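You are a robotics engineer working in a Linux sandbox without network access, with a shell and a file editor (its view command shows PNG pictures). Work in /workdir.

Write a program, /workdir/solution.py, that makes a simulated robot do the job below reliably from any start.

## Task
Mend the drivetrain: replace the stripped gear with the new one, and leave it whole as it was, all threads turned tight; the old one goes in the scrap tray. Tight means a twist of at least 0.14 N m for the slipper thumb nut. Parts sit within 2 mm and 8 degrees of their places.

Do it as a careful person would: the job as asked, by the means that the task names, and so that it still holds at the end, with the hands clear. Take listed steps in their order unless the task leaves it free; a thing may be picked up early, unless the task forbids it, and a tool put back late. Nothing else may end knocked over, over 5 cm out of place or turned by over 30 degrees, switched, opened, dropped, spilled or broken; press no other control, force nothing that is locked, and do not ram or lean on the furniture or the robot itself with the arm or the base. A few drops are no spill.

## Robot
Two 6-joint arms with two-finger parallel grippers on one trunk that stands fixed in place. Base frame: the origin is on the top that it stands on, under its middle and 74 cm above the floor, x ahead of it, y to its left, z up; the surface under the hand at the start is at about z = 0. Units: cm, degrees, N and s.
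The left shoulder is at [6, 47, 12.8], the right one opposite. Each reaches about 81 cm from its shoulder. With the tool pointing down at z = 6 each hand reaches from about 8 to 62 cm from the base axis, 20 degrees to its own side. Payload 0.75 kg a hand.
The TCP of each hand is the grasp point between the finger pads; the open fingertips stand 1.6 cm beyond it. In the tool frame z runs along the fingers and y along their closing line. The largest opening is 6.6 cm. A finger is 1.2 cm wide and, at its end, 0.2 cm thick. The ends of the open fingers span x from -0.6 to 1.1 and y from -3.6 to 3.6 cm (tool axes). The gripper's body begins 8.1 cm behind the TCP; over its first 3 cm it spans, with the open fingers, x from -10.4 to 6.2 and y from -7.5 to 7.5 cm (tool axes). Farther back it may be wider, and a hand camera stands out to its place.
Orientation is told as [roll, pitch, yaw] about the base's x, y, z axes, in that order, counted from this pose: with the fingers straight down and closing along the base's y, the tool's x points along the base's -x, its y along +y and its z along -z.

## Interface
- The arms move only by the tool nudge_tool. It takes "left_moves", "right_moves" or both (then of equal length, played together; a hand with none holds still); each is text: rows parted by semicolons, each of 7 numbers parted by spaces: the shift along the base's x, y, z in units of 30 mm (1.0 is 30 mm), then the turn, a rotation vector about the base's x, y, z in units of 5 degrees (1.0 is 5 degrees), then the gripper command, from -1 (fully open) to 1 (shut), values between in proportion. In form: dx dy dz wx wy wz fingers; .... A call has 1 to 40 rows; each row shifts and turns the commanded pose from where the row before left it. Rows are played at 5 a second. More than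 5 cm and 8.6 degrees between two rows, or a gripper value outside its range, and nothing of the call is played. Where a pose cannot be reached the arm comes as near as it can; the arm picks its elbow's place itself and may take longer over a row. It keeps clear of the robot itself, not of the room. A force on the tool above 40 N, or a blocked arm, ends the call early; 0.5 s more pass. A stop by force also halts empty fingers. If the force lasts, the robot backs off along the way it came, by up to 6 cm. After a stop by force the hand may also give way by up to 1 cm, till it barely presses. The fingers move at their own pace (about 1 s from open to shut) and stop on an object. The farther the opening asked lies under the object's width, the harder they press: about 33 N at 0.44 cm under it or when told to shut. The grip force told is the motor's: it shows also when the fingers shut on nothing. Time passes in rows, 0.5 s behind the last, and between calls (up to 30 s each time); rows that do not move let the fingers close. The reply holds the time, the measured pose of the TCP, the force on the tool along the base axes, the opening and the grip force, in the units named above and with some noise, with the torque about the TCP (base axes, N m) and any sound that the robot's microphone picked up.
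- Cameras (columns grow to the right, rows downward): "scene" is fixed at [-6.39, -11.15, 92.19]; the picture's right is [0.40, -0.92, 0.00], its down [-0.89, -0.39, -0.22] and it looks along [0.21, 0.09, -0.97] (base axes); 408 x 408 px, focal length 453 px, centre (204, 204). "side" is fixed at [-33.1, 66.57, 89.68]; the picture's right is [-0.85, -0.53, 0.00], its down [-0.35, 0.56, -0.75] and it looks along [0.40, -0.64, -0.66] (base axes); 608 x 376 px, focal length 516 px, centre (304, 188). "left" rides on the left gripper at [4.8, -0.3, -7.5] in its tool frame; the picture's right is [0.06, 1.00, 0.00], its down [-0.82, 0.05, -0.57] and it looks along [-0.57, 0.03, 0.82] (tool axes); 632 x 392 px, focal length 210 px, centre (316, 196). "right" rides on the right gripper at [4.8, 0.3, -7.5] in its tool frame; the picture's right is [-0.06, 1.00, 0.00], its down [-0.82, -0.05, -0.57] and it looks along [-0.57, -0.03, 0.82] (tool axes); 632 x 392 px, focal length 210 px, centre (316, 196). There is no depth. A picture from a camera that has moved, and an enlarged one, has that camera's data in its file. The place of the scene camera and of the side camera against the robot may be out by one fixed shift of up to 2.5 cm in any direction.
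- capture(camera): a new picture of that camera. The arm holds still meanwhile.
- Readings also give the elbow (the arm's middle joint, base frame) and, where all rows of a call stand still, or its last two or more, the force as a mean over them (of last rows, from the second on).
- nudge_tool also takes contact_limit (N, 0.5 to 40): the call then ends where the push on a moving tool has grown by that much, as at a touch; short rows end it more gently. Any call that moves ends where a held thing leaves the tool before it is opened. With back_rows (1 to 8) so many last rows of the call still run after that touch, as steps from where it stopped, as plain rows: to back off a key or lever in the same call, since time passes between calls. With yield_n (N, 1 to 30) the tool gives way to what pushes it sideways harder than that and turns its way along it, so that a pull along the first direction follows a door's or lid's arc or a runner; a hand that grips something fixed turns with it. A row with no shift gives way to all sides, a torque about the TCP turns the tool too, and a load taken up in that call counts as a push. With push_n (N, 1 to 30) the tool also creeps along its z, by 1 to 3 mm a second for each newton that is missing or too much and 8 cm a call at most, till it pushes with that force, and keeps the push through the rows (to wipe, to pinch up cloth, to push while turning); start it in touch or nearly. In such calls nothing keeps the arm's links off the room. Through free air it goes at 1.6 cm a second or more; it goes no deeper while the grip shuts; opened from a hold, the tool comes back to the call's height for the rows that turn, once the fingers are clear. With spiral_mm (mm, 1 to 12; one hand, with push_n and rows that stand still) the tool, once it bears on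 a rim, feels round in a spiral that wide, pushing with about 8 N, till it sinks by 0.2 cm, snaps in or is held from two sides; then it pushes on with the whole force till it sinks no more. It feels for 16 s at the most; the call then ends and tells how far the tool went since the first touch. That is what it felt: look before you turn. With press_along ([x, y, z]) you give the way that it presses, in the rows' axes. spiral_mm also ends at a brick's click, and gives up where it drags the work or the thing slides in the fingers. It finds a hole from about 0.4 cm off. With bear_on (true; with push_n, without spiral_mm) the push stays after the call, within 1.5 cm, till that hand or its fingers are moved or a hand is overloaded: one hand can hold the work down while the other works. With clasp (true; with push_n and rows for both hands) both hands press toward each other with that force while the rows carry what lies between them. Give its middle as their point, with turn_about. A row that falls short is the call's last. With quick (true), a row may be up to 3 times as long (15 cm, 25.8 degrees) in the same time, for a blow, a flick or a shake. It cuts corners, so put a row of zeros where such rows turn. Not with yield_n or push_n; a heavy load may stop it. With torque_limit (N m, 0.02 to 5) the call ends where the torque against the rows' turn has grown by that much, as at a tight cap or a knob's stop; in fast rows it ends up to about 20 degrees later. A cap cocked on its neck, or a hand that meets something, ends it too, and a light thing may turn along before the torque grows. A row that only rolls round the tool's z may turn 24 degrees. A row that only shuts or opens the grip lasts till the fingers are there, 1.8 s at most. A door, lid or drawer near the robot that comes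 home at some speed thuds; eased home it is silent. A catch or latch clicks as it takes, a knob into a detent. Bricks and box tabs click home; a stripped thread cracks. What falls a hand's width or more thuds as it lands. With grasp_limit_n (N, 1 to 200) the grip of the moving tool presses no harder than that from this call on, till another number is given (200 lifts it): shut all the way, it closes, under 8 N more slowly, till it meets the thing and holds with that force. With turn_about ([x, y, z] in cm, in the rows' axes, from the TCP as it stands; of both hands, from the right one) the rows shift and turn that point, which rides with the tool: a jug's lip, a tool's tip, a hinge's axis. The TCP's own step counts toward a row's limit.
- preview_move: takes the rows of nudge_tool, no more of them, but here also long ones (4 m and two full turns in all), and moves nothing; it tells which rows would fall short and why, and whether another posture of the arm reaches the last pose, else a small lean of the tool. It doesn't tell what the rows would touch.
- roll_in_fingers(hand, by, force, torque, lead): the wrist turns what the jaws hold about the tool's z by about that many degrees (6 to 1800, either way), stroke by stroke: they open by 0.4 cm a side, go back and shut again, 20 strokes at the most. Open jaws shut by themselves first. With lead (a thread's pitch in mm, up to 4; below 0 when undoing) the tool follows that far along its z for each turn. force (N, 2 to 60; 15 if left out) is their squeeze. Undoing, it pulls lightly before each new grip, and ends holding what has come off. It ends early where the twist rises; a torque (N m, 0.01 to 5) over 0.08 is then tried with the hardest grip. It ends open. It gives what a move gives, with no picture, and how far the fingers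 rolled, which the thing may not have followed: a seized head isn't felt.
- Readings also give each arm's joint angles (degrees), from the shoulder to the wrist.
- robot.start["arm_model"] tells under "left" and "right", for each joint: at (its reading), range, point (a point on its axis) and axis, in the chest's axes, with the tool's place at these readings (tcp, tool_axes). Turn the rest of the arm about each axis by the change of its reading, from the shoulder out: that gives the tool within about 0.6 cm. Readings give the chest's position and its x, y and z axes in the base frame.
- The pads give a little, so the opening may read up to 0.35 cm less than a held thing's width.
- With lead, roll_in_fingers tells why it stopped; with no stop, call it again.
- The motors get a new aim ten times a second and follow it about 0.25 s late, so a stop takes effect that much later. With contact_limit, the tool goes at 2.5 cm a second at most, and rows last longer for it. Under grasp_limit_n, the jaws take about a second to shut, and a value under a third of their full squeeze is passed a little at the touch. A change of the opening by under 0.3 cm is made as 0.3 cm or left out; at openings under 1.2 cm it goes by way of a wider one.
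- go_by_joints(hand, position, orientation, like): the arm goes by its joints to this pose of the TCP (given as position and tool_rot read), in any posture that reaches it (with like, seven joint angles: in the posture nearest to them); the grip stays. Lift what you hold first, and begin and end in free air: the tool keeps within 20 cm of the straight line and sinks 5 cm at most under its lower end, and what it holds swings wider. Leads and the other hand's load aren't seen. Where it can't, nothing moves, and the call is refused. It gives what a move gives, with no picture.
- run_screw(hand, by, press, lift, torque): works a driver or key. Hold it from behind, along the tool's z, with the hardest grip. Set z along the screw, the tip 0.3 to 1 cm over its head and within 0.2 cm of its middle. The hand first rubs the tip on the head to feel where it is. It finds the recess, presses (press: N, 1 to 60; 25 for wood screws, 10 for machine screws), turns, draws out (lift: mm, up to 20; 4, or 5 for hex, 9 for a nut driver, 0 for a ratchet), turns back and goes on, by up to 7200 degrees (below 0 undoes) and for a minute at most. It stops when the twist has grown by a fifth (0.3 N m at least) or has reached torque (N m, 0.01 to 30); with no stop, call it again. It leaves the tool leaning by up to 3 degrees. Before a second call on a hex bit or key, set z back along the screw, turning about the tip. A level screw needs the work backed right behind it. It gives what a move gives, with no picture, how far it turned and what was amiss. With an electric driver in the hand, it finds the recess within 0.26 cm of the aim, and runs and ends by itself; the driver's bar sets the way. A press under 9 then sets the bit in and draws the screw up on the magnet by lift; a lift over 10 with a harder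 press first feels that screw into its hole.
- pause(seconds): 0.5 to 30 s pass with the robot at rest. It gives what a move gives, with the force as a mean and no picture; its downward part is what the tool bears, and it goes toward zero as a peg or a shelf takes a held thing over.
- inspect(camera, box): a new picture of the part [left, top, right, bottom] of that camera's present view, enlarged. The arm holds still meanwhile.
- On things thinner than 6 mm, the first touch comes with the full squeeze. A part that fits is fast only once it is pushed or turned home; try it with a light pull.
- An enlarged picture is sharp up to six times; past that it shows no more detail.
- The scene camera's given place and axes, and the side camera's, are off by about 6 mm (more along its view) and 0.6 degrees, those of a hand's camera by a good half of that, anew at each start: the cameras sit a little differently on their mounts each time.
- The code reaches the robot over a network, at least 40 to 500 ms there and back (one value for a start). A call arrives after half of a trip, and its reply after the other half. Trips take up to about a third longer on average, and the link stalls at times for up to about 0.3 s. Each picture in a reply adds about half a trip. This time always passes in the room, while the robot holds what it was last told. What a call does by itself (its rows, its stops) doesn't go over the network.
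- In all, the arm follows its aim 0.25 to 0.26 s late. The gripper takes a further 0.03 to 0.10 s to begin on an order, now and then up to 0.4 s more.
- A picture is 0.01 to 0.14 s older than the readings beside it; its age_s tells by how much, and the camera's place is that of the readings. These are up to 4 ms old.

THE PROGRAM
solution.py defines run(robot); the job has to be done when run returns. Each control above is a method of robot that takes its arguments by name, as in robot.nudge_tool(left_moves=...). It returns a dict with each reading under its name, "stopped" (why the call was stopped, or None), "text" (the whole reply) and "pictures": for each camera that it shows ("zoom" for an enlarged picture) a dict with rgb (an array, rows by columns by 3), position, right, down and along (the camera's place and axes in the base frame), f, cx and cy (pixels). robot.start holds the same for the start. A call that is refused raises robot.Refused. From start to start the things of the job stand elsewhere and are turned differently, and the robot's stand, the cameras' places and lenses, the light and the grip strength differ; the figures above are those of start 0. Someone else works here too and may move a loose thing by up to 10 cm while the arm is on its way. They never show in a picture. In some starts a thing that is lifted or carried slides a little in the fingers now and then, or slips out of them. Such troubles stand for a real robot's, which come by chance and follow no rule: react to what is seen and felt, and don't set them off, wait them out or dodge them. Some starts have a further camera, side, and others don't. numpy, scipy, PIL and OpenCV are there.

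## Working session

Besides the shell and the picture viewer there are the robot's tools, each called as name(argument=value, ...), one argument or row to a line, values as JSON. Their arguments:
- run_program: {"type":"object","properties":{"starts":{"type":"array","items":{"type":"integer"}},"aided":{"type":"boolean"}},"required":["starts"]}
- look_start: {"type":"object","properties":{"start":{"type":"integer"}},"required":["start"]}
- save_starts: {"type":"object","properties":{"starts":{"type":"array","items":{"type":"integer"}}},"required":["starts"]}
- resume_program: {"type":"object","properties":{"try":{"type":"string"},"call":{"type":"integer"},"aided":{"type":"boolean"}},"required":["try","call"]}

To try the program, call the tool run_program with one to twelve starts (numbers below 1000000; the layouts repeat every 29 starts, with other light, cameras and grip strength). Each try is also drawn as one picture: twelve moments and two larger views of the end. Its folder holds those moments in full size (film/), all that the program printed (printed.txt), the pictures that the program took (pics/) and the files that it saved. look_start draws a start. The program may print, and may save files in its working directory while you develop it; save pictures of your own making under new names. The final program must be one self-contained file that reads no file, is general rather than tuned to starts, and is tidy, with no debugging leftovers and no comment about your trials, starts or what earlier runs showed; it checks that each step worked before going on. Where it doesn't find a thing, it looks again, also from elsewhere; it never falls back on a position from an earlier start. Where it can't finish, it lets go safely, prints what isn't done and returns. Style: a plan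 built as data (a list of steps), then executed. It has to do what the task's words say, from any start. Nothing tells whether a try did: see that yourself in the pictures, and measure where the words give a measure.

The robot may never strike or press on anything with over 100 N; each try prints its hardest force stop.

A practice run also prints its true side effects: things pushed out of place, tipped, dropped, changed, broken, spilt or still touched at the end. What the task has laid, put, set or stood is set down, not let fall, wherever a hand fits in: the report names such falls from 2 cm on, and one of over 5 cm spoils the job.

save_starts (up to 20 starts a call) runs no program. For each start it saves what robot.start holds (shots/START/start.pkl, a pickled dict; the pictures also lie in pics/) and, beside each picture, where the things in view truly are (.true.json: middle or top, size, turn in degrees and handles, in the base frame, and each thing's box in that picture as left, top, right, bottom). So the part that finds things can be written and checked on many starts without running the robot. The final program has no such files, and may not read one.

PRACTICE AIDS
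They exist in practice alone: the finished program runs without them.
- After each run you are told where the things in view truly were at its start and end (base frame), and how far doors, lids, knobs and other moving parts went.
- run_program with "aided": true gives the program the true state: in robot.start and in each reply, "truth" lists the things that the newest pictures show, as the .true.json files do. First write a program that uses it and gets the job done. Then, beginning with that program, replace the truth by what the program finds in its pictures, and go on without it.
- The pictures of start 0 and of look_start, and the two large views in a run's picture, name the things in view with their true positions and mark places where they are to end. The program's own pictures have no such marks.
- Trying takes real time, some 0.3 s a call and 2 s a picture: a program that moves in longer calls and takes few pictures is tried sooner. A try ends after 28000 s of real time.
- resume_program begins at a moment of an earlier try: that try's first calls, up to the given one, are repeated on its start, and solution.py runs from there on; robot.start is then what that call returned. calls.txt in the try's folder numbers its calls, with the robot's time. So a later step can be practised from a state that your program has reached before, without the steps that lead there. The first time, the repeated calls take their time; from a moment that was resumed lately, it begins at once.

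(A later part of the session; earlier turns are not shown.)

```bash
cd /workdir && cat src/35_things.py src/40_hand.py
```

```text
# ------------------------------------------------------------------------------- finding the things

def redness(rgb):
    return np.clip(((rgb[..., 0] - rgb[..., 1:].max(-1)) / (rgb[..., 0] + 15) - 0.3) / 0.2, 0, 1)


def blueness(rgb):
    return np.clip((rgb[..., 2] - rgb[..., :2].max(-1)) / (rgb[..., 2] + 15) / 0.25, 0, 1.2)


def greyness(rgb):
    return np.clip((rgb.min(-1) / (rgb.max(-1) + 1) - 0.4) / 0.3, 0, 1)


def whiteness(rgb):
    return 1.5 * np.log(np.maximum(rgb.min(-1), 50) / 50) * (0.5 + 0.5 * greyness(rgb))


def darkness(rgb):
    return greyness(rgb) * np.clip((190 - rgb.max(-1)) / 70, 0, 1)


def plate_template(x, y):
    plate = (abs(x - 0.5) < 5.1) & (abs(y) < 2.6)
    band = (abs(x - 0.5) < 6.3) & (abs(y) < 3.8) & ~plate
    radius = np.hypot(x, y)
    return 1.0 * (plate & (radius > 2.6) & (np.hypot(x - PINION_X, y) > 0.9)) - 0.7 * band - 1.0 * (radius < 1.2)


def tray_template(x, y):
    outside = np.maximum(abs(x) - 6.5, abs(y) - 6.0)
    return 1.0 * ((outside < 0) & (outside > -2.5)) - 1.0 * ((outside >= 0) & (outside < 1.5))


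def leaflet_template(x, y):
    inside = (x >= 0) & (x < 3) & (abs(y) < LEAFLET_WIDTH / 2)
    return 1.0 * inside - 1.0 * (~inside & (abs(x) < 3) & (abs(y) < LEAFLET_WIDTH / 2 + 3))


def disc_template(radius):
    return lambda x, y: 1.0 * (np.hypot(x, y) < radius) - 1.0 * (abs(np.hypot(x, y) - 1.25 * radius) < 0.2 * radius)


# A thing is sought by matching its template to the evidence of its colour on level maps, for each
# height that it may stand at.  "yaws" are tried in matching, "twins" are the turns that look alike,
# "reach" is how far a match may be off, and "width" is what the fingers feel of a part.
Thing = namedtuple("Thing", "name shape evidence template size heights yaws twins reach width", defaults=(0, 0))

MOTOR = Thing("motor unit", MOTOR_SHAPE, redness, plate_template, 8.0, [0], range(0, 180, 5), [0, 180], 1.0)
TRAY = Thing("scrap tray", TRAY_SHAPE, redness, tray_template, 11.0, [0], range(0, 180, 10), [0, 90], 2.4)
NUT = Thing("nut", NUT_SHAPE, blueness, disc_template(NUT_RADIUS), 1.8, [0.5, 8], [0], [0], 0.6, 2.03)
NEW_GEAR = Thing("new gear", GEAR_SHAPE, whiteness, disc_template(GEAR_RADIUS), 4.0, [1, 8], [0], [0, 20, 40], 1.0, 4.87)
OLD_GEAR = NEW_GEAR._replace(name="stripped gear", shape=STRIPPED_SHAPE, evidence=darkness)
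LEAFLET = Thing("leaflet", None, None, leaflet_template, 25.0, [0], range(-30, 31, 2), [0])


def best_matches(evidence, places, thing, allowed):
    """The best places and yaws of a thing's template on a map."""
    steps = np.arange(-thing.size, thing.size + MAP_CELL / 2, MAP_CELL)
    x, y = np.meshgrid(steps, steps)
    scores = []
    for yaw in np.radians(thing.yaws):
        kernel = thing.template(x * np.cos(yaw) + y * np.sin(yaw), y * np.cos(yaw) - x * np.sin(yaw))
        scores.append(cv2.filter2D(evidence, -1, kernel / kernel[kernel > 0].sum(), borderType=cv2.BORDER_CONSTANT))
    score, which = np.max(scores, 0) * allowed, np.argmax(scores, 0)
    for _ in range(4):
        at = np.unravel_index(score.argmax(), score.shape)
        if score[at] > 0.25:
            yield places[at][:2], thing.yaws[which[at]]
        score[norm(places - places[at], axis=-1) < 0.5 * thing.size] = -1


def refine(view, thing, guess, reach):
    """The thing's pose near a guess, or None if the picture does not bear it out."""
    doubt = (1, 1, 1, 1, 1, 20) if thing.width else (1, 1, 1, 4, 4, 10)
    fit = fit_shape(view, thing.shape, fit_shape(view, thing.shape, guess, reach, doubt).pose, reach / 3, doubt)
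    share, count = (0.55, 25) if thing.width else (0.7, 50)
    return fit if fit.share > share and fit.count > count and lean_of(fit.pose) < 15 else None


def detect(view, thing, middle, plausible):
    """The best fit of a thing at a plausible place on the bench around a point, or None."""
    fits = []
    for height in thing.heights:
        rgb, seen, places = view.from_above(middle, height + thing.shape[0].high, 20 + thing.size)
        allowed = seen & plausible(thing, places - thing.shape[0].high * UP)
        for place, yaw in best_matches(thing.evidence(rgb) * seen, places, thing, allowed):
            for twin in thing.twins:
                guess = upright([*place, height], yaw + twin)
                if thing is MOTOR:
                    guess = guess @ pose(place=(-0.5 * bool(twin), 0, 0))
                    guess = fit_shape(view, MOTOR_SHAPE[:1] + MOTOR_SHAPE[3:6], guess, 1.2, (2, 2, 2, 1, 1, 10)).pose
                fit = refine(view, thing, guess, thing.reach)
                if fit and abs(fit.pose[2, 3] - height) < 3.0 and plausible(thing, fit.pose[:3, 3]):
                    fits.append(fit)
    return max(fits, key=lambda fit: fit.share, default=None)


def bare_map(view, middle, half_size):
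    """Which cells of a map of the bench are bare wood, which are seen at all, and their places."""
    rgb, seen, places = view.from_above(middle, 0.0, half_size)
    shade = cv2.blur(rgb, (3, 3)) + 1
    hue = shade / shade.sum(-1, keepdims=True)
    wooden = seen & (hue[..., 0] > hue[..., 2] + 0.08) & (hue[..., 1] > hue[..., 2] + 0.03)
    wood = np.median(shade[wooden if wooden.any() else seen], 0)
    return seen & (norm(hue - wood / wood.sum(), axis=-1) < 0.05) & (shade.sum(-1) > 0.5 * wood.sum()), seen, places


def find_leaflet(view):
    """The middle of the standing leaflet's foot, with x pointing in under it; or None."""
    bare, seen, places = bare_map(view, (33, 0), 38)
    matches = best_matches((seen & ~bare) - 0.4 * ~seen, places, LEAFLET, abs(places[..., 0] - 33) < 15)
    return next((upright([*place, 0], yaw) for place, yaw in matches), None)


def bare_spots(view, middle):
    """Places on the bare bench, the roomiest first, each with the room around it."""
    bare, _, places = bare_map(view, middle, 16)
    room = cv2.distanceTransform(np.pad(bare, 1).astype(np.uint8), cv2.DIST_L2, 5)[1:-1, 1:-1] * MAP_CELL
    room, places = room[::8, ::8].ravel(), places[::8, ::8].reshape(-1, 3)
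    return [(places[index], room[index]) for index in np.argsort(-room)]


# -------------------------------------------------------------------------------------------- hands

JOINTS = [0, 1, 3, 4, 5, 6]  # the moving ones among the seven that are told
DEAD_BAND = np.array([0.15, 0.7, 0.4, 0.12, 0.08, 0.1])  # how far friction lets each trail its command
LEAST_STEP = np.array([0.2, 0.1, 0.3, 0.03, 0.03, 0.4])  # smaller errors are left to other joints
EASY_RANGE = np.array([(-74, 74), (-60, 60), (55, 150), (-90, 90), (30, 105), (-165, 165)])  # clear of all stops
LEEWAY = np.array([2, 10, 15, 20, 10, 8])  # how far each joint may still go beyond its easy range
OPEN, SHUT = -1.0, 1.0
ROW_UNITS = np.array([3.0, 3.0, 3.0, 5.0, 5.0, 5.0])

Load = namedtuple("Load", "thing seat")  # what a hand holds, and its pose in tool axes


class Hand:
    """One arm with its gripper and camera.  Its poses are the readings, with their tilt put right."""

    def __init__(self, robot, side):
        self.robot, self.side, self.sign = robot, side, 1 if side == "left" else -1
        self.model = robot.start["arm_model"][side]
        self.grip, self.load, self.camera_seated = OPEN, None, False
        self.trail = np.zeros(6)  # how far each joint stands behind its command
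        self.slant = np.eye(3)  # the readings' tilt error, in axes that swing with the first joint
        self.read(robot.start)
        self.pictures = [robot.start["pictures"][side]]
        self.mount = inv(self.told) @ told_camera(self.pictures[0])

    def read(self, reply):
        self.reply = reply
        turned = Rotation.from_euler("xyz", reply[self.side + "_tool_rot"], degrees=True).as_matrix()
        self.told = pose(turned @ DOWN, reply[self.side + "_position"])
        self.joints = np.array(reply[self.side + "_joint angles"], float)[JOINTS]
        self.gap = float(reply[self.side + "_finger_gap"])
        self.swing = turn([0, 0, -self.sign * self.joints[0]])
        return reply

    @property
    def tilt(self):
        return self.swing @ self.slant @ self.swing.T

    @property
    def pose(self):
        return pose(self.tilt @ self.told[:3, :3], self.told[:3, 3])

    @property
    def place(self):
        return apply(self.pose, PINCH)

    @property
    def yaw(self):
        return yaw_of(self.pose)

    @property
    def lean(self):
        """The lean at which the load is upright; with no load, the present one."""
        return float(np.degrees(np.arcsin(self.load.seat[0, 2] if self.load else self.pose[2, 0])))

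    @property
    def holding(self):
        return self.load is not None and self.gap > self.load.thing.width - 0.7

    def forward(self, joints):
        """The tool's pose at these joint angles, and its shift and turn for one degree of each."""
        frame, axes = pose(place=self.reply["chest position"]), []
        for index, angle in zip(JOINTS, joints):
            axis, point = np.array(self.model["axis"][index]), np.array(self.model["point"][index])
            axes.append((frame[:3, :3] @ axis, apply(frame, point)))
            rotation = turn(axis * (angle - self.model["at"][index]))
            frame = frame @ pose(rotation, point - rotation @ point)
        tool = frame @ pose(np.transpose(self.model["tool_axes"]), self.model["tcp"])
        axes, points = np.swapaxes(axes, 0, 1)
        return tool, np.c_[np.radians(np.cross(axes, tool[:3, 3] - points)), axes].T

    def jacobian(self, joints):
        return self.forward(joints)[1]

    def room(self, goal):
        """How far the joints keep within their easy range in a pose: 0 at its edge, -1 with no leeway left."""
        goal, joints = pose(self.tilt.T @ goal[:3, :3], goal[:3, 3]), np.array([65.0, 20, 90, 0, 75, 65])
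        for _ in range(15):
            tool, jacobian = self.forward(joints)
            step = np.linalg.lstsq(jacobian, difference(goal, tool), rcond=1e-3)[0]
            joints += step * min(1.0, 30 / max(abs(step).max(), 1e-9))
            if abs(step).max() < 0.5:
                return float((np.minimum(joints - EASY_RANGE[:, 0], EASY_RANGE[:, 1] - joints) / LEEWAY).min())
        return -9.0

    def send(self, rows, **options):
        """Plays rows of a shift and a turn; gives the reason if they were cut short."""
        text = "; ".join(" ".join(f"{value:.5f}" for value in (*(row / ROW_UNITS), self.grip)) for row in rows)
        reply = self.read(self.robot.nudge_tool(**{self.side + "_moves": text}, **options))
        return reply["stopped"] or ("out of reach" if "out of reach" in reply["text"] else None)

    def play(self, motion, pace=2.0):
        """Plays a shift and turn in equal rows of at most pace cm."""
        count = int(np.clip(np.ceil(max(norm(motion[:3]) / pace, norm(motion[3:]) / 7.5)), 1, 40))
        return self.send([motion / count] * count)

    def take_up(self, motion):
        """The extra command, as a shift and turn, that takes up the dead bands before a motion."""
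        jacobian = self.jacobian(self.joints)
        wanted = np.linalg.lstsq(jacobian, motion / norm(motion), rcond=1e-3)[0]
        trail = np.where(abs(wanted) > 0.03, np.sign(wanted) * DEAD_BAND, self.trail)
        extra, self.trail = jacobian @ (trail - self.trail), trail
        return extra

    def twist(self, angle, dip=0.0):
        """Turns the hand about the upright through its pinch point, counter-clockwise as seen from above."""
        count = int(np.clip(np.ceil(abs(angle) / 8), 1, 39))
        turning = self.tilt.T @ UP * angle / count

        def heading():
            return np.r_[np.cross(self.told[:3, :3] @ PINCH, np.radians(turning)), turning]

        rows = [self.take_up(heading())] + [np.r_[0, 0, -dip / count, turning]] * count
        stopped = self.send(rows, turn_about=list(self.told[:3, :3] @ PINCH))
        self.take_up(heading())
        return stopped

    def advance(self, motion, pace=2.0):
        """Moves by a shift and turn, taking up the dead band of each joint that has to reverse."""
        before = joints = self.joints
        for _ in range(8 if norm(motion[:3]) > 2 else 0):
            joints = joints + np.linalg.lstsq(self.jacobian(joints), motion / 8, rcond=1e-3)[0]
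        jacobian = self.jacobian(joints)
        wanted = np.linalg.lstsq(jacobian, motion, rcond=1e-3)[0]
        extra = np.where(abs(wanted) > 0.02, np.sign(wanted) * DEAD_BAND - self.trail, 0)
        stopped = self.play(motion + jacobian @ extra, pace)
        went = self.joints - before
        self.trail = np.clip(self.trail + wanted + extra - went, -DEAD_BAND, DEAD_BAND)
        self.trail = np.where((abs(went) > 0.25) & (went * wanted > 0), np.sign(wanted) * DEAD_BAND, self.trail)
        if stopped:
            self.trail[:] = 0
        return stopped

    def rise(self, height, pace=0.5):
        return self.advance(np.r_[height * UP, 0, 0, 0], pace)

    def sink(self, line, depth, relief, step=0.15):
        """Goes down the upright through a pose by small steps till the hand bears on something, and eases off."""
        start, lag = self.told[2, 3], 0.0
        for count in range(int(1.5 * depth / step)):
            before = self.told[2, 3]
            motion = self.trim(self.error_to(shifted(line, (before - step - line[2, 3]) * UP)))
            if self.advance(motion):
                return True
            lag = max(0.0, lag + (self.told[2, 3] - before - motion[2]) * bool(count) - 0.25 * step)
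            if lag > 1.2 * step or start - self.told[2, 3] > depth:
                break
        self.play(np.r_[(lag + relief) * UP, 0, 0, 0])
        return lag > 1.2 * step

    def error_to(self, goal):
        return difference(pose(self.tilt.T @ goal[:3, :3], goal[:3, 3]), self.told)

    def trim(self, error):
        """The part of a small error that is worth moving for, with the wrist making the finest steps."""
        jacobian = self.jacobian(self.joints)
        weights = np.array([1, 1, 0.4, 0.03, 0.03, 0.03])
        moving = np.ones(6, bool)
        for group in ([0, 2], [1, 5], [3, 4]):
            step = np.linalg.lstsq(jacobian * moving * weights[:, None], error * weights, rcond=1e-4)[0]
            moving[group] = abs(step[group]) > LEAST_STEP[group]
        return jacobian @ (step * moving)

    def go(self, goal, within=1.0, pace=2.5, tries=6):
        """Goes straight to a pose through free air, and corrects until it is that close."""
        stops = 0
        for attempt in range(tries + 1):
            error = self.error_to(goal)
            if norm(error[:2]) < within and abs(error[2]) < max(within, 0.15) and norm(error[3:]) < 1 + 3 * within:
                return True
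            if attempt < tries:
                large = norm(error[:3]) > 0.8 or norm(error[3:]) > 2
                stopped = self.advance(error if large else self.trim(error), pace)
                stops += bool(stopped)
                if self.load and not self.holding:
                    raise Trouble(f"the {self.load.thing.name} has slipped from the fingers")
                if stops > 1:
                    raise Trouble(f"the {self.side} hand is held up: {stopped}")
        return False

    def set_gap(self, gap, **options):
        self.grip = float(np.clip(1 - 2 * gap / WIDEST, OPEN, SHUT))
        self.send([np.zeros(6)] * 2, **options)

    def blockers(self):
        finger = np.vstack([FINGER_EDGES.reshape(-1, 3), FINGER_ROOT]) - [0, (WIDEST - self.gap) / 2, 0]
        held = [cloud_of(self.load.thing.shape[0], self.pose @ self.load.seat, 1.1)] if self.load else []
        return [apply(self.pose, finger * [1, side, 1]) for side in (1, -1)] + held

    def look(self, at=None):
        """A new view: the whole picture, or one enlarged so that it just shows the given points."""
        camera, blockers = self.pose @ self.mount, self.blockers()
        if at is not None:
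            whole = View(self.pictures[0], camera)
            pixels, size = whole.project(at), np.array(whole.rgb.shape[1::-1])
            low, high = np.clip(pixels.min(0) - 10, 0, size), np.clip(pixels.max(0) + 10, 0, size)
            extent = size * np.clip(((high - low) / size).max(), 0.25, 1.0)
            low = np.clip((low + high - extent) / 2, 0, size - extent)
            if extent[0] < 0.9 * size[0]:
                reply = self.robot.inspect(camera=self.side, box=[int(v) for v in (*low, *(low + extent))])
                return View(reply["pictures"]["zoom"], camera, blockers)
        return View(self.robot.capture(camera=self.side)["pictures"][self.side], camera, blockers)

    def seat_camera(self):
        """Finds the camera's place on the hand from the open fingers, dark in all pictures so far."""
        self.pictures.append(self.robot.capture(camera=self.side)["pictures"][self.side])
        brightest = np.max([picture["rgb"] for picture in self.pictures], 0)
        fit = fit_fingertips(View(dict(self.pictures[0], rgb=brightest), self.mount))
        if fit.share > 0.8:
            self.mount, self.camera_seated = inv(fit.pose) @ self.mount, True

    def level_by(self, frame):
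        """Puts the tilt right by a thing seen that truly stands upright; gives its corrected pose."""
        rotation = levelling(frame)
        self.slant = self.swing.T @ rotation @ self.swing @ self.slant
        tcp = self.told[:3, 3]
        return pose(rotation, tcp - rotation @ tcp) @ frame
```

```bash
cd /workdir && cat src/50_handling.py src/60_job.py src/70_plan.py
```

```text
# ----------------------------------------------------------------------------------------- handling

TRAVEL = 13.5  # the height at which a held part clears the motor unit
LOOKOUTS = [(21, 4, 21), (22, 20, 22), (27, 12, 23), (27, 32, 20), (15, 16, 22), (22, -9, 22)]  # y to the hand's side
REST = (22, 32, 22)
LEANS = range(0, 38, 4)  # a leaning hand reaches nearer to the trunk
FINE_LEANS = LEANS[5:]  # at these its camera looks nearly straight down on what it holds
YAWS = (20, 50, 80, -10, 110, -40)  # toward the hand's own side, the easiest first
SQUEEZE = 20  # N
AROUND = (MOTOR, MOTOR_BOX), (TRAY, TRAY_BOX)
SLIDES = [(0, 0, 0), (0.6, 0, 0), (-0.6, 0, 0), (0, 0, 0.6), (1.2, 0, 0), (-1.2, 0, 0)]  # of a part in the fingers

Grip = namedtuple("Grip", "place yaw lean")


def gap_for(part):
    return min(WIDEST, part.width + 2.0)


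def pinch_on(part, frame):
    return apply(frame, (0.85 if part is NUT else 0.55) * UP)


class Bench:
    """The two hands, where each thing was last seen, and the ways of finding and handling them."""

    def __init__(self, robot):
        self.robot, self.left, self.right = robot, Hand(robot, "left"), Hand(robot, "right")
        self.hands = self.left, self.right
        self.at = {}

    def clearance(self, points, *others):
        """How far points are from the leaflet and from other (thing, box)."""
        boxes = [(LEAFLET, LEAFLET_BOX), *others]
        return min([9.0] + [distance_to(box, self.at[thing.name], points) for thing, box in boxes if thing.name in self.at])

    def ease(self, hand, grip, *others):
        """Above 0 where the arm reaches a grip with room to spare; at most 0.3."""
        goal = reaching(*grip)
        return min(0.3, hand.room(goal), (self.clearance(apply(goal, HAND_HULL), *others) - 1.5) / 3)

    def easiest(self, hand, choices, *others):
        """Of several lists of grips, the first grip of the one that suits the arm best and leans least."""
        return max(choices, key=lambda grips: min(self.ease(hand, grips[0], *others), *(
            self.ease(hand, grip) for grip in grips)) - 0.005 * grips[0].lean)[0]

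    def travel(self, hand, place, yaw=0.0, lean=None):
        """Rises clear of everything, goes across and comes down; a load is kept upright."""
        if lean is None:
            lean = hand.lean if hand.load else self.easiest(hand, [[Grip(place, yaw, lean)] for lean in FINE_LEANS]).lean
        way = np.linspace([*hand.place[:2], hand.yaw, hand.lean], [*place[:2], yaw, lean], 9)
        if norm(way[0, :2] - way[-1, :2]) > 1.5 or abs(yaw - hand.yaw) > 20:
            height = next((z for z in np.arange(TRAVEL, 24, 2) if all(
                self.clearance(apply(reaching([x, y, z], *turns), HAND_HULL)) > 2 for x, y, *turns in way)), 24)
            if hand.place[2] < height - 1:
                hand.rise(height - hand.place[2], 2.0)
            for x, y, *turns in way[[4, 8] if abs(yaw - hand.yaw) > 120 else [8]]:
                hand.go(reaching([x, y, max(height, place[2])], *turns), 1.0)
        hand.go(reaching(place, yaw, lean), 1.0)

    def retire(self, hand):
        self.travel(hand, np.array(REST) * [1, hand.sign, 1], 0, 0)

    def is_retired(self, hand):
        return not hand.load and norm(hand.place - np.array(REST) * [1, hand.sign, 1]) < 4

    def plausible(self, thing, places):
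        """Where a thing can be: not among the leaflet's pictures, not in the air, not in the motor unit."""
        printed = at_motor = np.zeros(places.shape[:-1], bool)
        if LEAFLET.name in self.at:
            behind, beside, _ = np.moveaxis(apply(inv(self.at[LEAFLET.name]), places), -1, 0)
            printed = (behind > 0) & (abs(beside) < LEAFLET_WIDTH / 2 + behind)
        if MOTOR.name in self.at:
            at_motor = norm(places[..., :2] - self.at[MOTOR.name][:2, 3], axis=-1) < 7
        return ~printed & (~at_motor if thing is TRAY else at_motor | (places[..., 2] < 4))

    def see(self, hand, thing):
        """Looks for a thing from where the hand stands: closely at its last place, then all around."""
        fit, guess = None, self.at.get(thing.name)
        if guess is not None:
            view = hand.look(np.vstack([cloud_of(prism, guess, 1.2) for prism in thing.shape[:2]]))
            fit = refine(view, thing, guess, 0.6 * thing.reach)
        fit = fit or detect(hand.look(), thing, hand.place, self.plausible)
        if fit:
            self.at[thing.name] = hand.level_by(fit.pose) if thing is MOTOR or thing is TRAY else fit.pose
        return fit is not None

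    def find(self, hand, thing):
        """Looks for a thing from one lookout after another."""
        for place in np.array(LOOKOUTS) * [1, hand.sign, 1]:
            self.travel(hand, place)
            if self.see(hand, thing):
                return self.at[thing.name]
        raise Trouble(f"the {thing.name} is not to be seen")

    def seen_on(self, hand, part, base):
        """A part's place in the axes of the motor unit or the tray, from a new look at both."""
        if not self.see(hand, base):
            self.find(hand, base)
        if not self.see(hand, part):
            self.find(hand, part)
            self.see(hand, base)
        return apply(inv(self.at[base.name]), self.at[part.name][:3, 3])

    def approach(self, hand, thing, grip_on, stages):
        """Comes down over a thing by (height, tolerance) stages, and anew whenever it has moved.

        grip_on gives the grip for the thing's pose; the stages' heights count from that grip.
        The first look is from the side if a held gear would hide the thing.
        """
        if thing.name not in self.at:
            self.find(hand, thing)
        aside = 5.0 if hand.load and hand.load.thing is not NUT else 0.0
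        for _ in range(5):
            place, yaw, lean = grip_on(self.at[thing.name])
            above = place[2] - self.at[thing.name][2, 3]
            self.travel(hand, apply(upright([*place[:2], TRAVEL], yaw), (aside, 0, 0)), yaw, lean)
            for height, within in [(None, 2.0)] + stages:
                before = self.at[thing.name][:3, 3]
                if height is not None:
                    hand.go(reaching(before + (above + height) * UP, yaw, lean), within)
                if not self.see(hand, thing):
                    self.find(hand, thing)
                    break
                if norm(self.at[thing.name][:2, 3] - before[:2]) > max(within, 0.7):
                    break
            else:
                return self.at[thing.name]
        raise Trouble(f"the {thing.name} does not stay in place")

    def grasp(self, hand, part, frame, squeeze=SQUEEZE):
        hand.set_gap(0, grasp_limit_n=squeeze)
        if abs(hand.gap - part.width) > 0.4:
            hand.set_gap(gap_for(part))
            raise Trouble(f"the fingers missed the {part.name}")
        hand.load = Load(part, inv(hand.pose) @ frame)

    def check_load(self, hand):
        """Measures how the held part sits in the fingers; gives whether it could be made out."""
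        part, seat = hand.load
        if not hand.holding:
            raise Trouble(f"the {part.name} has slipped from the fingers")
        view = hand.look(cloud_of(part.shape[0], hand.pose @ seat, 1.4))
        view.blockers = []
        fits = (refine(view, part, hand.pose @ shifted(seat, slide), 0.4) for slide in SLIDES)
        fit = next(filter(None, fits), None)
        if fit:
            hand.load = Load(part, inv(hand.pose) @ fit.pose)
        return fit is not None

    def pick(self, hand, part, grip_on):
        """Takes a loose part from above, unless the hand holds it already."""
        if not hand.load:
            hand.set_gap(gap_for(part))
            self.grasp(hand, part, self.approach(hand, part, grip_on, [(4, 0.4), (1.5, 0.12), (0, 0.08)]))
            hand.rise(1.5)
            self.check_load(hand)

    def let_go(self, hand, gap=None):
        part, seat = hand.load
        self.at[part.name], hand.load = hand.pose @ seat, None
        hand.set_gap(gap or gap_for(part))

    def set_down(self, hand, place):
        """Stands the held part on a surface, and rises clear."""
        margin = 1.0 if self.check_load(hand) else 2.5
        part, seat = hand.load
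        above = upright(place + margin * UP, yaw_of(hand.pose @ seat)) @ inv(seat)
        hand.go(above, 0.5)
        if not hand.sink(above, margin + 2.0, relief=0.3):
            raise Trouble(f"nothing bears the {part.name}")
        self.let_go(hand, part.width + 0.9)
        hand.rise(3.0, 0.75)

    def put_aside(self, hand):
        """Stands the held part on a bare piece of the bench."""
        part = hand.load.thing
        for lookout in np.array([(24, 30, 19), (20, 18, 22)]) * [1, hand.sign, 1]:
            self.travel(hand, lookout, 0, 0)
            spots = [(spot, room) for spot, room in bare_spots(hand.look(), lookout) if room > part.width / 2 + 1.5][:40]
            if spots:
                grips = [(Grip(spot + UP, yaw * hand.sign, hand.lean), room) for spot, room in spots for yaw in YAWS]
                grip = max(grips, key=lambda choice: self.ease(hand, choice[0], *AROUND) + 0.05 * min(choice[1], 5))[0]
                self.travel(hand, [*grip.place[:2], 7], grip.yaw)
                return self.set_down(hand, np.r_[grip.place[:2], 0.3])
        raise Trouble(f"there is no room for the {part.name}")


# ------------------------------------------------------------------------------------------ the job

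TURNING_HEIGHT = NUT_SEAT + 1.15  # the nut is pinched no lower, so that the fingertips clear the gear
LIGHT_GRIP, FIRM_GRIP = 4, 30  # N; the light one lifts the nut, but slides off before it lifts the motor unit
TIGHT = 0.18  # N m; what the job asks for, and a margin for the noise of the reading
OFFSETS = [(0, 0), (0, 0)] + [tuple(0.12 * normal) for normal in circle(1, 6)[1]]  # aims at a fit, in turn

Stroke = namedtuple("Stroke", "lean first last")  # the hand's lean on the nut, and its least and greatest yaw


def gear_yaws(hand, motor):
    """The yaws at which both fingers on the fitted gear stay clear of the pinion, the clearest first."""
    yaws = [wrapped(yaw_of(motor) + half + off) for off in (0, -12, 12, -24, 24, -36, 36) for half in (0, 180)]
    return [yaw for yaw in yaws if abs(yaw - 30 * hand.sign) < 90]


def sits_at(place, height, within):
    """Whether a place in the motor unit's axes is on the shaft at that height."""
    return norm(place[:2]) < 0.4 and abs(place[2] - height) < within


class Repair(Bench):
    """The job's actions and checks.  An action can be begun anew from wherever a mishap has left the parts."""

    def __init__(self, robot):
        super().__init__(robot)
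        self.stroke = None
        self.undone = 0.0  # turns of the nut from its seat, as the hand has counted them
        self.idle = []  # (yaw, twist) as read while the nut ran free
        self.gear_moved = self.threaded = self.tight = False

    @property
    def motor(self):
        return self.at[MOTOR.name]

    # Getting ready

    def seat_cameras(self):
        for hand in self.hands:
            if not hand.camera_seated:
                self.travel(hand, (18, 22 * hand.sign, 23), (15 * len(hand.pictures) - 60) * hand.sign, 0)
                hand.pictures.append(self.robot.capture(camera=hand.side)["pictures"][hand.side])
                self.retire(hand)
                hand.seat_camera()

    def cameras_are_seated(self):
        return all(hand.camera_seated for hand in self.hands)

    def survey(self):
        """Finds the motor unit, the tray, and the leaflet that stands close behind them."""
        hand = self.right
        self.find(hand, MOTOR)
        if not self.see(hand, TRAY):
            self.find(hand, TRAY)
        self.travel(hand, (26, -4, 24), 0, 0)
        leaflet = find_leaflet(hand.look())
        if leaflet is None:
            self.retire(hand)
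            picture = self.robot.capture(camera="scene")["pictures"]["scene"]
            leaflet = find_leaflet(View(picture, told_camera(picture)))
        if leaflet is not None:
            self.at[LEAFLET.name] = leaflet

    def things_are_found(self):
        return MOTOR.name in self.at and TRAY.name in self.at

    # Turning the nut

    def plan_stroke(self, motor):
        """A long turn of the right hand on the nut, at no more lean than that needs."""
        strokes, place = [], apply(motor, TURNING_HEIGHT * UP)
        for lean in FINE_LEANS:
            eases = {yaw: self.ease(self.right, Grip(place, yaw, lean)) for yaw in range(-90, 31, 5)}
            for least in (0.0, -0.4, -0.8):
                runs = [list(run) for easy, run in groupby(eases, lambda yaw: eases[yaw] > least) if easy]
                yaws = max(runs, key=len, default=[0])
                strokes.append((min(yaws[-1] - yaws[0], 85) - lean + 70 * least, Stroke(lean, yaws[0], yaws[-1])))
        self.stroke = max(strokes)[1]
        if self.stroke.last - self.stroke.first < 30:
            raise Trouble("the nut is out of reach")
        return self.stroke

    def nut_grip(self, motor, end):
        stroke = self.plan_stroke(motor)
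        return Grip(apply(motor, TURNING_HEIGHT * UP), getattr(stroke, end), stroke.lean)

    def grip_fitted_nut(self, end, squeeze):
        """Grips the nut on the stud, with the hand at one end of its stroke."""
        hand = self.right
        near = self.stroke and norm(hand.place - apply(self.motor, NUT_SEAT * UP)) < 4
        if near:
            hand.twist(getattr(self.stroke, end) - hand.yaw)
        if not (near and self.see(hand, MOTOR) and norm(self.motor[:2, 3] - hand.place[:2]) < 1.0):
            hand.set_gap(gap_for(NUT))
            self.approach(hand, MOTOR, lambda motor: self.nut_grip(motor, end), [(1.8, 0.15)])
        hand.go(reaching(apply(self.motor, TURNING_HEIGHT * UP), getattr(self.stroke, end), self.stroke.lean), 0.15)
        height = NUT_SEAT + PITCH * np.clip(self.undone, 0, THREAD_TURNS)
        self.grasp(hand, NUT, self.motor @ pose(place=height * UP), squeeze)

    def turn_nut(self, yaw, dip=0.0):
        """Turns the gripped nut till the hand has that yaw; gives whether it got there."""
        start = self.right.yaw
        stopped = self.right.twist(yaw - start, dip)
        self.undone += (self.right.yaw - start) / 360
        return not stopped

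    def nut_comes_away(self):
        """Lifts the hand with a light grip: a free nut comes along, one on its thread stays behind."""
        hand = self.right
        hand.set_gap(0, grasp_limit_n=LIGHT_GRIP)
        hand.rise(1.9, 0.35)
        hand.set_gap(0, grasp_limit_n=SQUEEZE)
        if hand.holding:
            return True
        self.let_go(hand)
        self.at[NUT.name] = self.motor @ pose(place=(NUT_SEAT + PITCH * THREAD_TURNS) * UP)
        return False

    # Taking apart

    def unscrew_nut(self):
        if self.undone > THREAD_TURNS - 1 and self.nut_is_off():
            return
        limit = self.undone + 1.5 * THREAD_TURNS
        while self.undone < limit:
            self.grip_fitted_nut("first", FIRM_GRIP if self.undone < 0.5 else SQUEEZE)
            self.turn_nut(self.stroke.last)
            if self.undone < THREAD_TURNS - 1:
                self.let_go(self.right)
            elif self.nut_comes_away():
                return

    def nut_is_off(self):
        if self.right.load:
            return self.check_load(self.right)
        return not sits_at(self.seen_on(self.right, NUT, MOTOR), STUD_TOP, 1.0)

    def pick_nut(self):
        hand, lean = self.right, self.plan_stroke(self.motor).lean
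        self.pick(hand, NUT, lambda nut: self.easiest(
            hand, [[Grip(pinch_on(NUT, nut), -yaw, lean)] for yaw in YAWS], *AROUND))

    def set_nut_aside(self):
        if self.right.load or not self.nut_lies_aside():
            self.pick_nut()
            self.put_aside(self.right)

    def nut_lies_aside(self):
        if not self.see(self.right, NUT):
            self.find(self.right, NUT)
        return self.clearance([self.at[NUT.name][:3, 3]], *AROUND) > 2 and self.at[NUT.name][2, 3] < 2

    def lift_old_gear(self):
        hand, tray = self.right, apply(self.at[TRAY.name], UP)
        if self.gear_moved and self.old_gear_is_off():
            return

        def grip_on(motor):
            place = pinch_on(OLD_GEAR, motor) + GEAR_SEAT * UP
            return self.easiest(hand, [[Grip(place, yaw, lean), Grip(tray, -YAWS[0], lean)]
                                       for yaw in gear_yaws(hand, motor) for lean in LEANS])

        hand.set_gap(WIDEST)
        self.approach(hand, MOTOR, grip_on, [(2.5, 0.2), (0, 0.15)])
        self.grasp(hand, OLD_GEAR, self.motor @ pose(place=GEAR_SEAT * UP))
        self.gear_moved = True
        hand.rise(2.4, 0.25)

    def old_gear_is_off(self):
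        if self.right.load:
            return self.check_load(self.right) and self.height_on_shaft(self.right)[1] > STUD_TOP
        return not sits_at(self.seen_on(self.right, OLD_GEAR, MOTOR), GEAR_SEAT, 0.8)

    def scrap_old_gear(self):
        hand = self.right
        self.pick(hand, OLD_GEAR, lambda gear: self.easiest(
            hand, [[Grip(pinch_on(OLD_GEAR, gear), -yaw, lean)] for yaw in YAWS for lean in LEANS[3:]], *AROUND))
        tray = self.approach(hand, TRAY, lambda tray: self.easiest(
            hand, [[Grip(apply(tray, UP), -yaw, hand.lean)] for yaw in YAWS]), [(7, 0.6)])
        self.set_down(hand, apply(tray, TRAY_FLOOR * UP) + hand.pose[:3, 2] * [2, 2, 0])
        hand.rise(TRAVEL - hand.place[2], 2.0)

    def old_gear_is_in_tray(self):
        place = self.seen_on(self.right, OLD_GEAR, TRAY)
        return abs(place[:2]).max() < 4.5 and place[2] < TRAY_FLOOR + 1.0

    # Putting together

    def over_shaft(self, hand, height, offset):
        """The hand's pose with the held part on the shaft's axis at that height, a bore square to the hub."""
        part, seat = hand.load
        yaw = yaw_of(hand.pose @ seat)
        yaw += 0 if part is NUT else wrapped(yaw_of(self.motor) - yaw, 60)
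        return upright(apply(self.motor, (*offset, height)), yaw) @ inv(seat)

    def height_on_shaft(self, hand, offset=(0, 0)):
        """How far the held part's underside is beside the shaft's axis, and how high."""
        place = apply(inv(self.motor), (hand.pose @ hand.load.seat)[:3, 3])
        return norm(place[:2] - offset), place[2]

    def centre_on_shaft(self, hand, height, within, offset=(0, 0)):
        """Steers the held part onto the shaft's axis till a new look finds it that close."""
        for _ in range(4):
            hand.go(self.over_shaft(hand, height, offset), 0.8 * within, 0.5)
            if not (self.check_load(hand) and self.see(hand, MOTOR)):
                raise Trouble(f"the {hand.load.thing.name} and the motor unit do not both show")
            beside, reached = self.height_on_shaft(hand, offset)
            if beside < within and abs(reached - height) < 0.25:
                break
        return self.over_shaft(hand, height, offset)

    def pick_new_gear(self):
        """Takes the new gear so that its bore will be square to the hub with the fingers clear of the pinion."""
        hand = self.left

        def grip_on(gear):
            offset, shaft = wrapped(yaw_of(gear) - yaw_of(self.motor), 60), apply(self.motor, NUT_SEAT * UP)
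            return self.easiest(hand, [
                [Grip(pinch_on(NEW_GEAR, gear), yaw + offset + sixth, lean), Grip(shaft, yaw, lean)]
                for yaw in gear_yaws(hand, self.motor) for lean in FINE_LEANS for sixth in (0, -60, 60)], *AROUND)

        self.pick(hand, NEW_GEAR, grip_on)

    def fit_new_gear(self):
        hand = self.left
        self.retire(self.right)
        self.find(hand, MOTOR)
        if NEW_GEAR.name in self.at and self.new_gear_is_seated():
            return
        self.pick_new_gear()
        bore = yaw_of(hand.pose @ hand.load.seat) - hand.yaw

        def grip_on(motor):
            yaws = [wrapped(yaw_of(motor) - bore + sixth) for sixth in range(0, 360, 60)]
            clear = sorted((yaw for yaw in yaws if abs(wrapped(yaw - yaw_of(motor), 180)) < 45), key=abs)
            return self.easiest(hand, [[Grip(apply(motor, NUT_SEAT * UP), yaw, hand.lean)] for yaw in clear])

        self.approach(hand, MOTOR, grip_on, [])
        self.check_load(hand)
        hand.go(self.over_shaft(hand, STUD_TOP + 2.0, (0, 0)), 0.5)
        self.centre_on_shaft(hand, STUD_TOP + 0.7, 0.15)
        for offset in OFFSETS:
            hand.sink(self.centre_on_shaft(hand, BOSS_TOP + 0.45, 0.06, offset), 2.0, relief=0.15)
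            self.check_load(hand)
            if self.height_on_shaft(hand)[1] < GEAR_SEAT + 0.4:
                self.let_go(hand)
                return hand.rise(3.0, 0.75)
        raise Trouble("the new gear does not go onto the hub")

    def new_gear_is_seated(self):
        return sits_at(self.seen_on(self.left, NEW_GEAR, MOTOR), GEAR_SEAT, 0.3)

    def start_nut(self):
        hand = self.right
        self.retire(self.left)
        if not self.nut_rests_on_stud():
            self.pick_nut()
            self.approach(hand, MOTOR, lambda motor: self.nut_grip(motor, "last")._replace(lean=hand.lean), [])
            self.check_load(hand)
        for offset in OFFSETS:
            if hand.load:
                self.centre_on_shaft(hand, STUD_TOP + 0.9, 0.15)
                hand.sink(self.centre_on_shaft(hand, STUD_TOP + 0.45, 0.06, offset), 1.0, relief=0.0)
            else:
                self.grip_fitted_nut("last", SQUEEZE)
            self.undone = THREAD_TURNS
            self.turn_nut(self.stroke.first, dip=0.2)
            self.threaded = not self.nut_comes_away()
            if self.threaded:
                return
            hand.twist(self.stroke.last - hand.yaw)
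        raise Trouble("the nut does not catch its thread")

    def nut_rests_on_stud(self):
        last_seen = apply(inv(self.motor), self.at[NUT.name][:3, 3])
        return norm(last_seen[:2]) < 2 and sits_at(self.seen_on(self.right, NUT, MOTOR), STUD_TOP - 0.2, 0.5)

    def nut_is_threaded(self):
        return self.threaded and self.nut_rests_on_stud()

    def tighten_nut(self):
        """Turns the nut down by steps, till the twist has grown well above that of the idle turns."""
        hand, strain, limit = self.right, 0.0, min(self.undone, 0) - 2
        self.tight = False
        while self.undone > limit and not self.tight:
            near = self.undone < 0.6
            self.grip_fitted_nut("last", FIRM_GRIP if near else SQUEEZE)
            usual = np.polyfit(*np.transpose(self.idle), 2) if len(self.idle) > 12 else None
            count = int(np.ceil((self.stroke.last - self.stroke.first) / (8 if near else 30)))
            for yaw in np.linspace(self.stroke.last, self.stroke.first, count + 1)[1:]:
                turned, twist = self.turn_nut(yaw), hand.reply["right_moment"][2]
                excess = 0.0 if usual is None else twist - np.polyval(usual, yaw)
                strain = max(0.0, 0.85 * strain + excess - 0.08)
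                self.tight = strain > 0.35 and excess > TIGHT
                if self.tight or not turned:
                    break
                if not near:
                    self.idle.append((yaw, twist))
            self.let_go(hand)
        hand.rise(3.0)

    def nut_is_tight(self):
        return self.tight and sits_at(self.seen_on(self.right, NUT, MOTOR), NUT_SEAT, 0.2)

    # Ending, and mishaps

    def clear_hands(self):
        for hand in self.hands:
            if not self.is_retired(hand):
                self.retire(hand)

    def hands_are_clear(self):
        return all(map(self.is_retired, self.hands))

    def empty_hands(self):
        """Leaves a held part on the shaft if it is on it, else on the bench, and lifts the hands clear."""
        for hand in self.hands:
            if hand.load:
                beside, height = self.height_on_shaft(hand)
                on_shaft = beside < 0.5 and height < (STUD_TOP + 0.1 if hand.load.thing is NUT else GEAR_SEAT + 0.4)
                if hand.holding and not on_shaft:
                    self.put_aside(hand)
                else:
                    self.let_go(hand)
            if hand.place[2] < TRAVEL - 1:
                hand.rise(TRAVEL - hand.place[2], 1.0)


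# ----------------------------------------------------------------------------------------- the plan

Step = namedtuple("Step", "aim action check")

PLAN = [
    Step("find where the cameras sit on the hands", Repair.seat_cameras, Repair.cameras_are_seated),
    Step("find the motor unit and the scrap tray", Repair.survey, Repair.things_are_found),
    Step("unscrew the thumb nut", Repair.unscrew_nut, Repair.nut_is_off),
    Step("set the nut aside", Repair.set_nut_aside, Repair.nut_lies_aside),
    Step("lift the stripped gear off", Repair.lift_old_gear, Repair.old_gear_is_off),
    Step("put the stripped gear in the scrap tray", Repair.scrap_old_gear, Repair.old_gear_is_in_tray),
    Step("fit the new gear", Repair.fit_new_gear, Repair.new_gear_is_seated),
    Step("start the nut on its thread", Repair.start_nut, Repair.nut_is_threaded),
    Step("turn the nut tight", Repair.tighten_nut, Repair.nut_is_tight),
    Step("take the hands clear", Repair.clear_hands, Repair.hands_are_clear),
]
ATTEMPTS = 4


def attempt(job, action, check=lambda job: True):
    """Runs an action and its check; gives what went wrong, or None."""
    try:
        action(job)
        return None if check(job) else "the check did not bear it out"
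    except (Trouble, job.robot.Refused) as trouble:
        return str(trouble)


def carry_out(job, step):
    for _ in range(ATTEMPTS):
        mishap = attempt(job, step.action, step.check)
        if mishap is None:
            return True
        print(f"Trying to {step.aim}: {mishap}.")
        attempt(job, Repair.empty_hands)
    return False


def run(robot):
    job = Repair(robot)
    for index, step in enumerate(PLAN):
        if not carry_out(job, step):
            attempt(job, Repair.empty_hands)
            attempt(job, Repair.clear_hands)
            print("Not done:", "; ".join(left.aim for left in PLAN[index:]) + ".")
            return
        print(f"Done: {step.aim}.")
```

```bash
cd /workdir && cat dev/dbg.py dev/e.py dev/build.sh dev/sum.sh dev/l1.py dev/lay.py; ls runs | tail -20; ls runs/033_start2
```

```text
import pickle, sys, time, traceback
np.set_printoptions(suppress=True, linewidth=200, precision=3)
_N = [0]; CALLS = [0]; VERBOSE = [1]; LAST = {}
def truth(reply, name):
    return next((t for t in reply.get('truth', []) if t['name'] == name), None)
def keep(view, tag, **extra):
    _N[0] += 1
    d = dict(rgb=view.rgb.astype(np.uint8), f=view.f, cx=view.centre[0], cy=view.centre[1], camera=view.camera, blockers=view.blockers, **extra)
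    pickle.dump(d, open('v%03d_%s.pkl' % (_N[0], tag), 'wb'))
    cv2.imwrite('v%03d_%s.jpg' % (_N[0], tag), d['rgb'][..., ::-1])
    return view
def unkeep(path):
    d = pickle.load(open(path, 'rb')); v = View(d, d['camera'], d['blockers']); v.extra = d; return v
def overlay(view, shape, frame, k=1.5, im=None):
    im = cv2.resize(view.rgb.astype(np.uint8), None, fx=k, fy=k, interpolation=cv2.INTER_CUBIC) if im is None else im
    m = match_outline(view, shape, frame, 3.0)
    if m:
        pts, edges, nor, met = m; uv = view.project(apply(frame, pts)); e = ((uv - edges) * nor).sum(1)
        for u, o, r in zip(uv, met, e):
            cv2.circle(im, tuple(np.clip(u * k, -9999, 9999).astype(int).tolist()), 1, (0, 255, 0) if o and abs(r) < 1.2 else (255, 255, 0) if o else (255, 0, 255), -1)
    return im
def show(f): return '%s lean %s yaw %.1f' % (f[:3, 3].round(2), (-turn_vector(levelling(f))[:2]).round(1), yaw_of(f))
NAMES = ['motor unit', 'slipper thumb nut', 'stripped gear', 'new gear']
SHOWN = {}
def truths(names=NAMES):
    out = []
    for n in names:
        t = truth(LAST, n)
        if t:
            s = '%s%s y%.0f t%s' % (n[:3], t['centre'], t['yaw'], t['tilt'])
            if SHOWN.get(n) != s: out.append(s)
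            SHOWN[n] = s
    return ' '.join(out)
class Spy:
    def __init__(self, robot): self._r, self.start, self.Refused = robot, robot.start, robot.Refused
    def __getattr__(self, name):
        def call(**k):
            r = getattr(self._r, name)(**k); CALLS[0] += 1; LAST.update(r)
            if r.get('stopped') or r.get('sound') or 'out of reach' in r.get('text', '') or 'sound' in r.get('text', ''):
                print('  !! c%d' % CALLS[0], r.get('stopped'), r.get('sound'), [l[:200] for l in r['text'].split('\n') if 'reach' in l or 'sound' in l])
            return r
        return call
def stamp(): return 'c%d t%.0f' % (CALLS[0], LAST.get('time_s', 0))
def brief(h, tag=''):
    r = h.reply
    print(stamp(), tag, h.side[0], h.place, 'yaw %.1f lean %.1f J1 %.1f' % (h.yaw, h.lean, h.joints[0]), 'F', np.round(r[h.side + '_ft_force']), 'Mz', r[h.side + '_moment'][2], 'gap', h.gap, truths())
def wrap(cls, name, after):
    old = getattr(cls, name)
    def new(self, *a, **k):
        c0 = CALLS[0]; out = old(self, *a, **k); after(self, a, k, out, CALLS[0] - c0); return out
    setattr(cls, name, new)
def instrument():
    global refine, detect
    wrap(Hand, 'look', lambda h, a, k, v, n: keep(v, h.side[0] + ('z' if a else 'w'), tool=h.pose, truth=LAST.get('truth'), gap=h.gap))
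    wrap(Hand, 'go', lambda h, a, k, ok, n: (n and VERBOSE[0]) and print('   go', h.side[0], a[0][:3, 3].round(1), 'in', a[1] if len(a) > 1 else 1, 'n', n, '' if ok else 'FAILED', h.error_to(a[0]).round(2)))
    wrap(Hand, 'set_gap', lambda h, a, k, o, n: VERBOSE[0] > 1 and brief(h, 'gap'))
    wrap(Bench, 'see', lambda b, a, k, o, n: print('  see v%03d' % _N[0], a[0].side[0], a[1].name, ('WIDE ' if n > 1 else '') + (show(b.at[a[1].name]) + ' share %.2f %d' % LAST['fit'][1:] if o else 'NONE'), 'tilt', turn_vector(a[0].tilt)[:2].round(1)))
    wrap(Bench, 'check_load', lambda b, a, k, o, n: print('  load v%03d' % _N[0] if o else '  LOAD NOT SEEN v%03d' % _N[0], a[0].load.thing.name, held(a[0]), 'share %.2f %d' % LAST['fit'][1:], 'gap', a[0].gap, truths()))
    wrap(Bench, 'grasp', lambda b, a, k, o, n: print('  grasp', a[1].name, held(a[0]), 'gap', a[0].gap))
    wrap(Hand, 'sink', lambda h, a, k, o, n: brief(h, 'sank %s in %d' % (o, n)))
    wrap(Hand, 'rise', lambda h, a, k, o, n: VERBOSE[0] and brief(h, 'rise %.2f' % a[0]))
    wrap(Hand, 'advance', lambda h, a, k, o, n: VERBOSE[0] > 1 and sys._getframe(2).f_code.co_name == 'sink' and brief(h, 'step %.2f' % a[0][2]))
    wrap(Hand, 'twist', lambda h, a, k, o, n: VERBOSE[0] and brief(h, 'twist %.0f' % a[0]))
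    wrap(Repair, 'survey', lambda b, a, k, o, n: print('LEAFLET', show(b.at['leaflet']) if 'leaflet' in b.at else None))
    wrap(Repair, 'plan_stroke', lambda b, a, k, o, n: print('  stroke', tuple(o)))
    wrap(Bench, 'easiest', lambda b, a, k, o, n: sys._getframe(2).f_code.co_name == 'grip_on' and print('  grip', o.place.round(1), round(o.yaw), round(o.lean), 'ease %.2f' % b.ease(a[0], o, *a[2:])))
    wrap(Bench, 'seen_on', lambda b, a, k, o, n: print('  SEEN', a[1].name, 'on', a[2].name, o))
    def turned(b, a, k, o, n):
        f = sys._getframe(2)
        if f.f_code.co_name == 'tighten_nut' and f.f_locals['usual'] is not None:
            L = f.f_locals; e = b.right.reply['right_moment'][2] - np.polyval(L['usual'], a[0])
            if L['near'] or e > 0.08 or L['strain'] > 0: print('T %.2f %.0f %.2f %.2f' % (b.undone, a[0], e, L['strain']), b.right.gap)
    wrap(Repair, 'turn_nut', turned)
    old_refine, old_detect = refine, detect
    def refine(*a, **k):
        f = old_refine(*a, **k)
        if f: LAST['fit'] = f
        return f
    def detect(*a, **k):
        f = old_detect(*a, **k)
        if f: LAST['fit'] = f
        return f
def save(job, tag):
    d = {k: v for k, v in job.__dict__.items() if k not in ('left', 'right', 'robot', 'hands')}
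    d['stroke'] = job.stroke and tuple(job.stroke)
    for h in (job.left, job.right):
        d[h.side] = {k: v for k, v in h.__dict__.items() if k not in ('robot', 'load')}
        d[h.side]['load'] = h.load and (h.load.thing.name, h.load.seat)
    pickle.dump(dict(job=d, calls=CALLS[0], n=_N[0]), open(tag + '.state', 'wb')); print('=====', tag, stamp(), truths())
def load(robot, path):
    d = pickle.load(open(path, 'rb')); CALLS[0] = d['calls']; job = Repair.__new__(Repair); spy = Spy(robot)
    for k, v in d['job'].items():
        if k in ('left', 'right'):
            h = Hand.__new__(Hand); h.__dict__.update(v); h.robot = spy
            if h.load: h.load = Load({t.name: t for t in (NUT, NEW_GEAR, OLD_GEAR)}[h.load[0]], h.load[1])
            v = h
        setattr(job, k, Stroke(*v) if k == 'stroke' and v else v)
    job.robot = spy; job.hands = job.left, job.right
    return job
def held(h): return show(pose(turn([0, 0, -h.yaw])) @ shifted(h.pose @ h.load.seat, -h.place))

def steps(job, first=0, last=99):
    try:
        for step in PLAN[first:last]:
            if not carry_out(job, step):
                print('GAVE UP', step.aim); save(job, 'trouble'); attempt(job, Repair.empty_hands); attempt(job, Repair.clear_hands); break
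            save(job, step.action.__name__)
    except Exception: traceback.print_exc(file=sys.stdout)
    print('.' * 1500)
def cut(s): return s
def resume(robot, path, call):
    job = load(robot, path); CALLS[0] = call; LAST.update(robot.start)
    for h in (job.left, job.right): h.read(robot.start)
    return job
def run(robot):
    instrument(); VERBOSE[0] = 2
    steps(Repair(Spy(robot)))
#!/bin/bash
# build.sh [experiment.py]: library + debug helpers + experiment -> solution.py ; also dev/lib.py
cd /workdir
cat src/[1-8]*.py dev/dbg.py > dev/lib.py
if [ -n "$1" ]; then cat dev/lib.py "$1" > solution.py; fi
#!/bin/bash
# sum.sh run-number: retries, odd events, final torque steps
for d in runs/$1_start*; do echo "--- $d"; grep -E "Trying|GAVE|Traceback|Error|NONE|NOT SEEN|FAILED|SEEN [ns][et]|Not done|!!" $d/printed.txt | grep -v "left the tool" | cut -c1-170 | head -${2:-14}
echo "sinks: $(grep -c sank $d/printed.txt)  T: $(grep '^T ' $d/printed.txt | tail -5 | cut -d' ' -f4 | tr '\n' ' ')  max idle strain: $(grep '^T ' $d/printed.txt | head -n -6 | cut -d' ' -f5 | sort -g | tail -1)"; done
import sys,pickle,time; sys.path.insert(0,'dev')
from lib import *
from lay import things
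ims=[]
for s in range(40):
    d=pickle.load(open('shots/%d/start.pkl'%s,'rb')); p=d['pictures']['scene']; v=View(p,told_camera(p))
    t=things(s)['leaflet']; F=upright([*t['centre'][:2],0],t['yaw']+90)@pose(place=(-t['size'][1]/2,0,0))
    f=find_leaflet(v); e=inv(F)@f if f is not None else None
    print(s,None if e is None else (e[:2,3].round(1),round(yaw_of(e))),end=' | ')
    if s<12: ims.append(cv2.resize(bare_map(v,(33,0),38)[0].astype(np.uint8)*255,(200,200)))
cv2.imwrite('dev/m.png',np.vstack([np.hstack(ims[:6]),np.hstack(ims[6:])]))
import json,glob,numpy as np,cv2
ims=[]
def things(s):
    d={}
    for f in glob.glob('/workdir/shots/%d/pics/*.true.json'%s):
        for t in json.load(open(f))['things']: d[t['name']]=t
    return d
if __name__=='__main__':
  for s in range(29):
    im=np.full((220,330,3),255,np.uint8); k=3.6
    P=lambda x,y:(int(165-y*k),int(200-x*k))
    for n,t in things(s).items():
        if 'size' not in t or 'centre' not in t: continue
        a=np.radians(t['yaw']);R=np.array([[np.cos(a),-np.sin(a)],[np.sin(a),np.cos(a)]])
        c=np.array([[1,1],[-1,1],[-1,-1],[1,-1]])*np.array(t['size'][:2])/2@R.T+t['centre'][:2]
        col={'motor unit':(0,0,0),'scrap tray':(0,0,255),'spares board':(200,150,0),'leaflet':(0,160,0)}.get(n,(150,150,150))
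        cv2.polylines(im,[np.array([P(*p) for p in c])],True,col,1)
    cv2.circle(im,P(0,0),int(5*k),(0,0,0),1); cv2.circle(im,P(6,-47),int(9*k),(0,0,0),1); cv2.circle(im,P(6,47),int(9*k),(0,0,0),1)
    cv2.putText(im,str(s),(3,15),0,0.5,(0,0,0)); im[-1]=0; im[:,-1]=0
    ims.append(im)
  ims.append(ims[0]*0)
  cv2.imwrite('/workdir/dev/m.png',np.vstack([np.hstack(ims[i:i+5]) for i in range(0,30,5)]))
031_start0
031_start10
031_start15
031_start16
031_start21
031_start5
032_start0
032_start1
032_start10
032_start16
032_start21
032_start5
033_start11
033_start12
033_start2
033_start3
033_start4
033_start6
033_start7
033_start8
calls.txt
film
film.png
pics
printed.txt
seat_cameras.state
solution.py
survey.state
trouble.state
v001_rw.jpg
v001_rw.pkl
v002_rw.jpg
v002_rw.pkl
v003_rw.jpg
v003_rw.pkl
```

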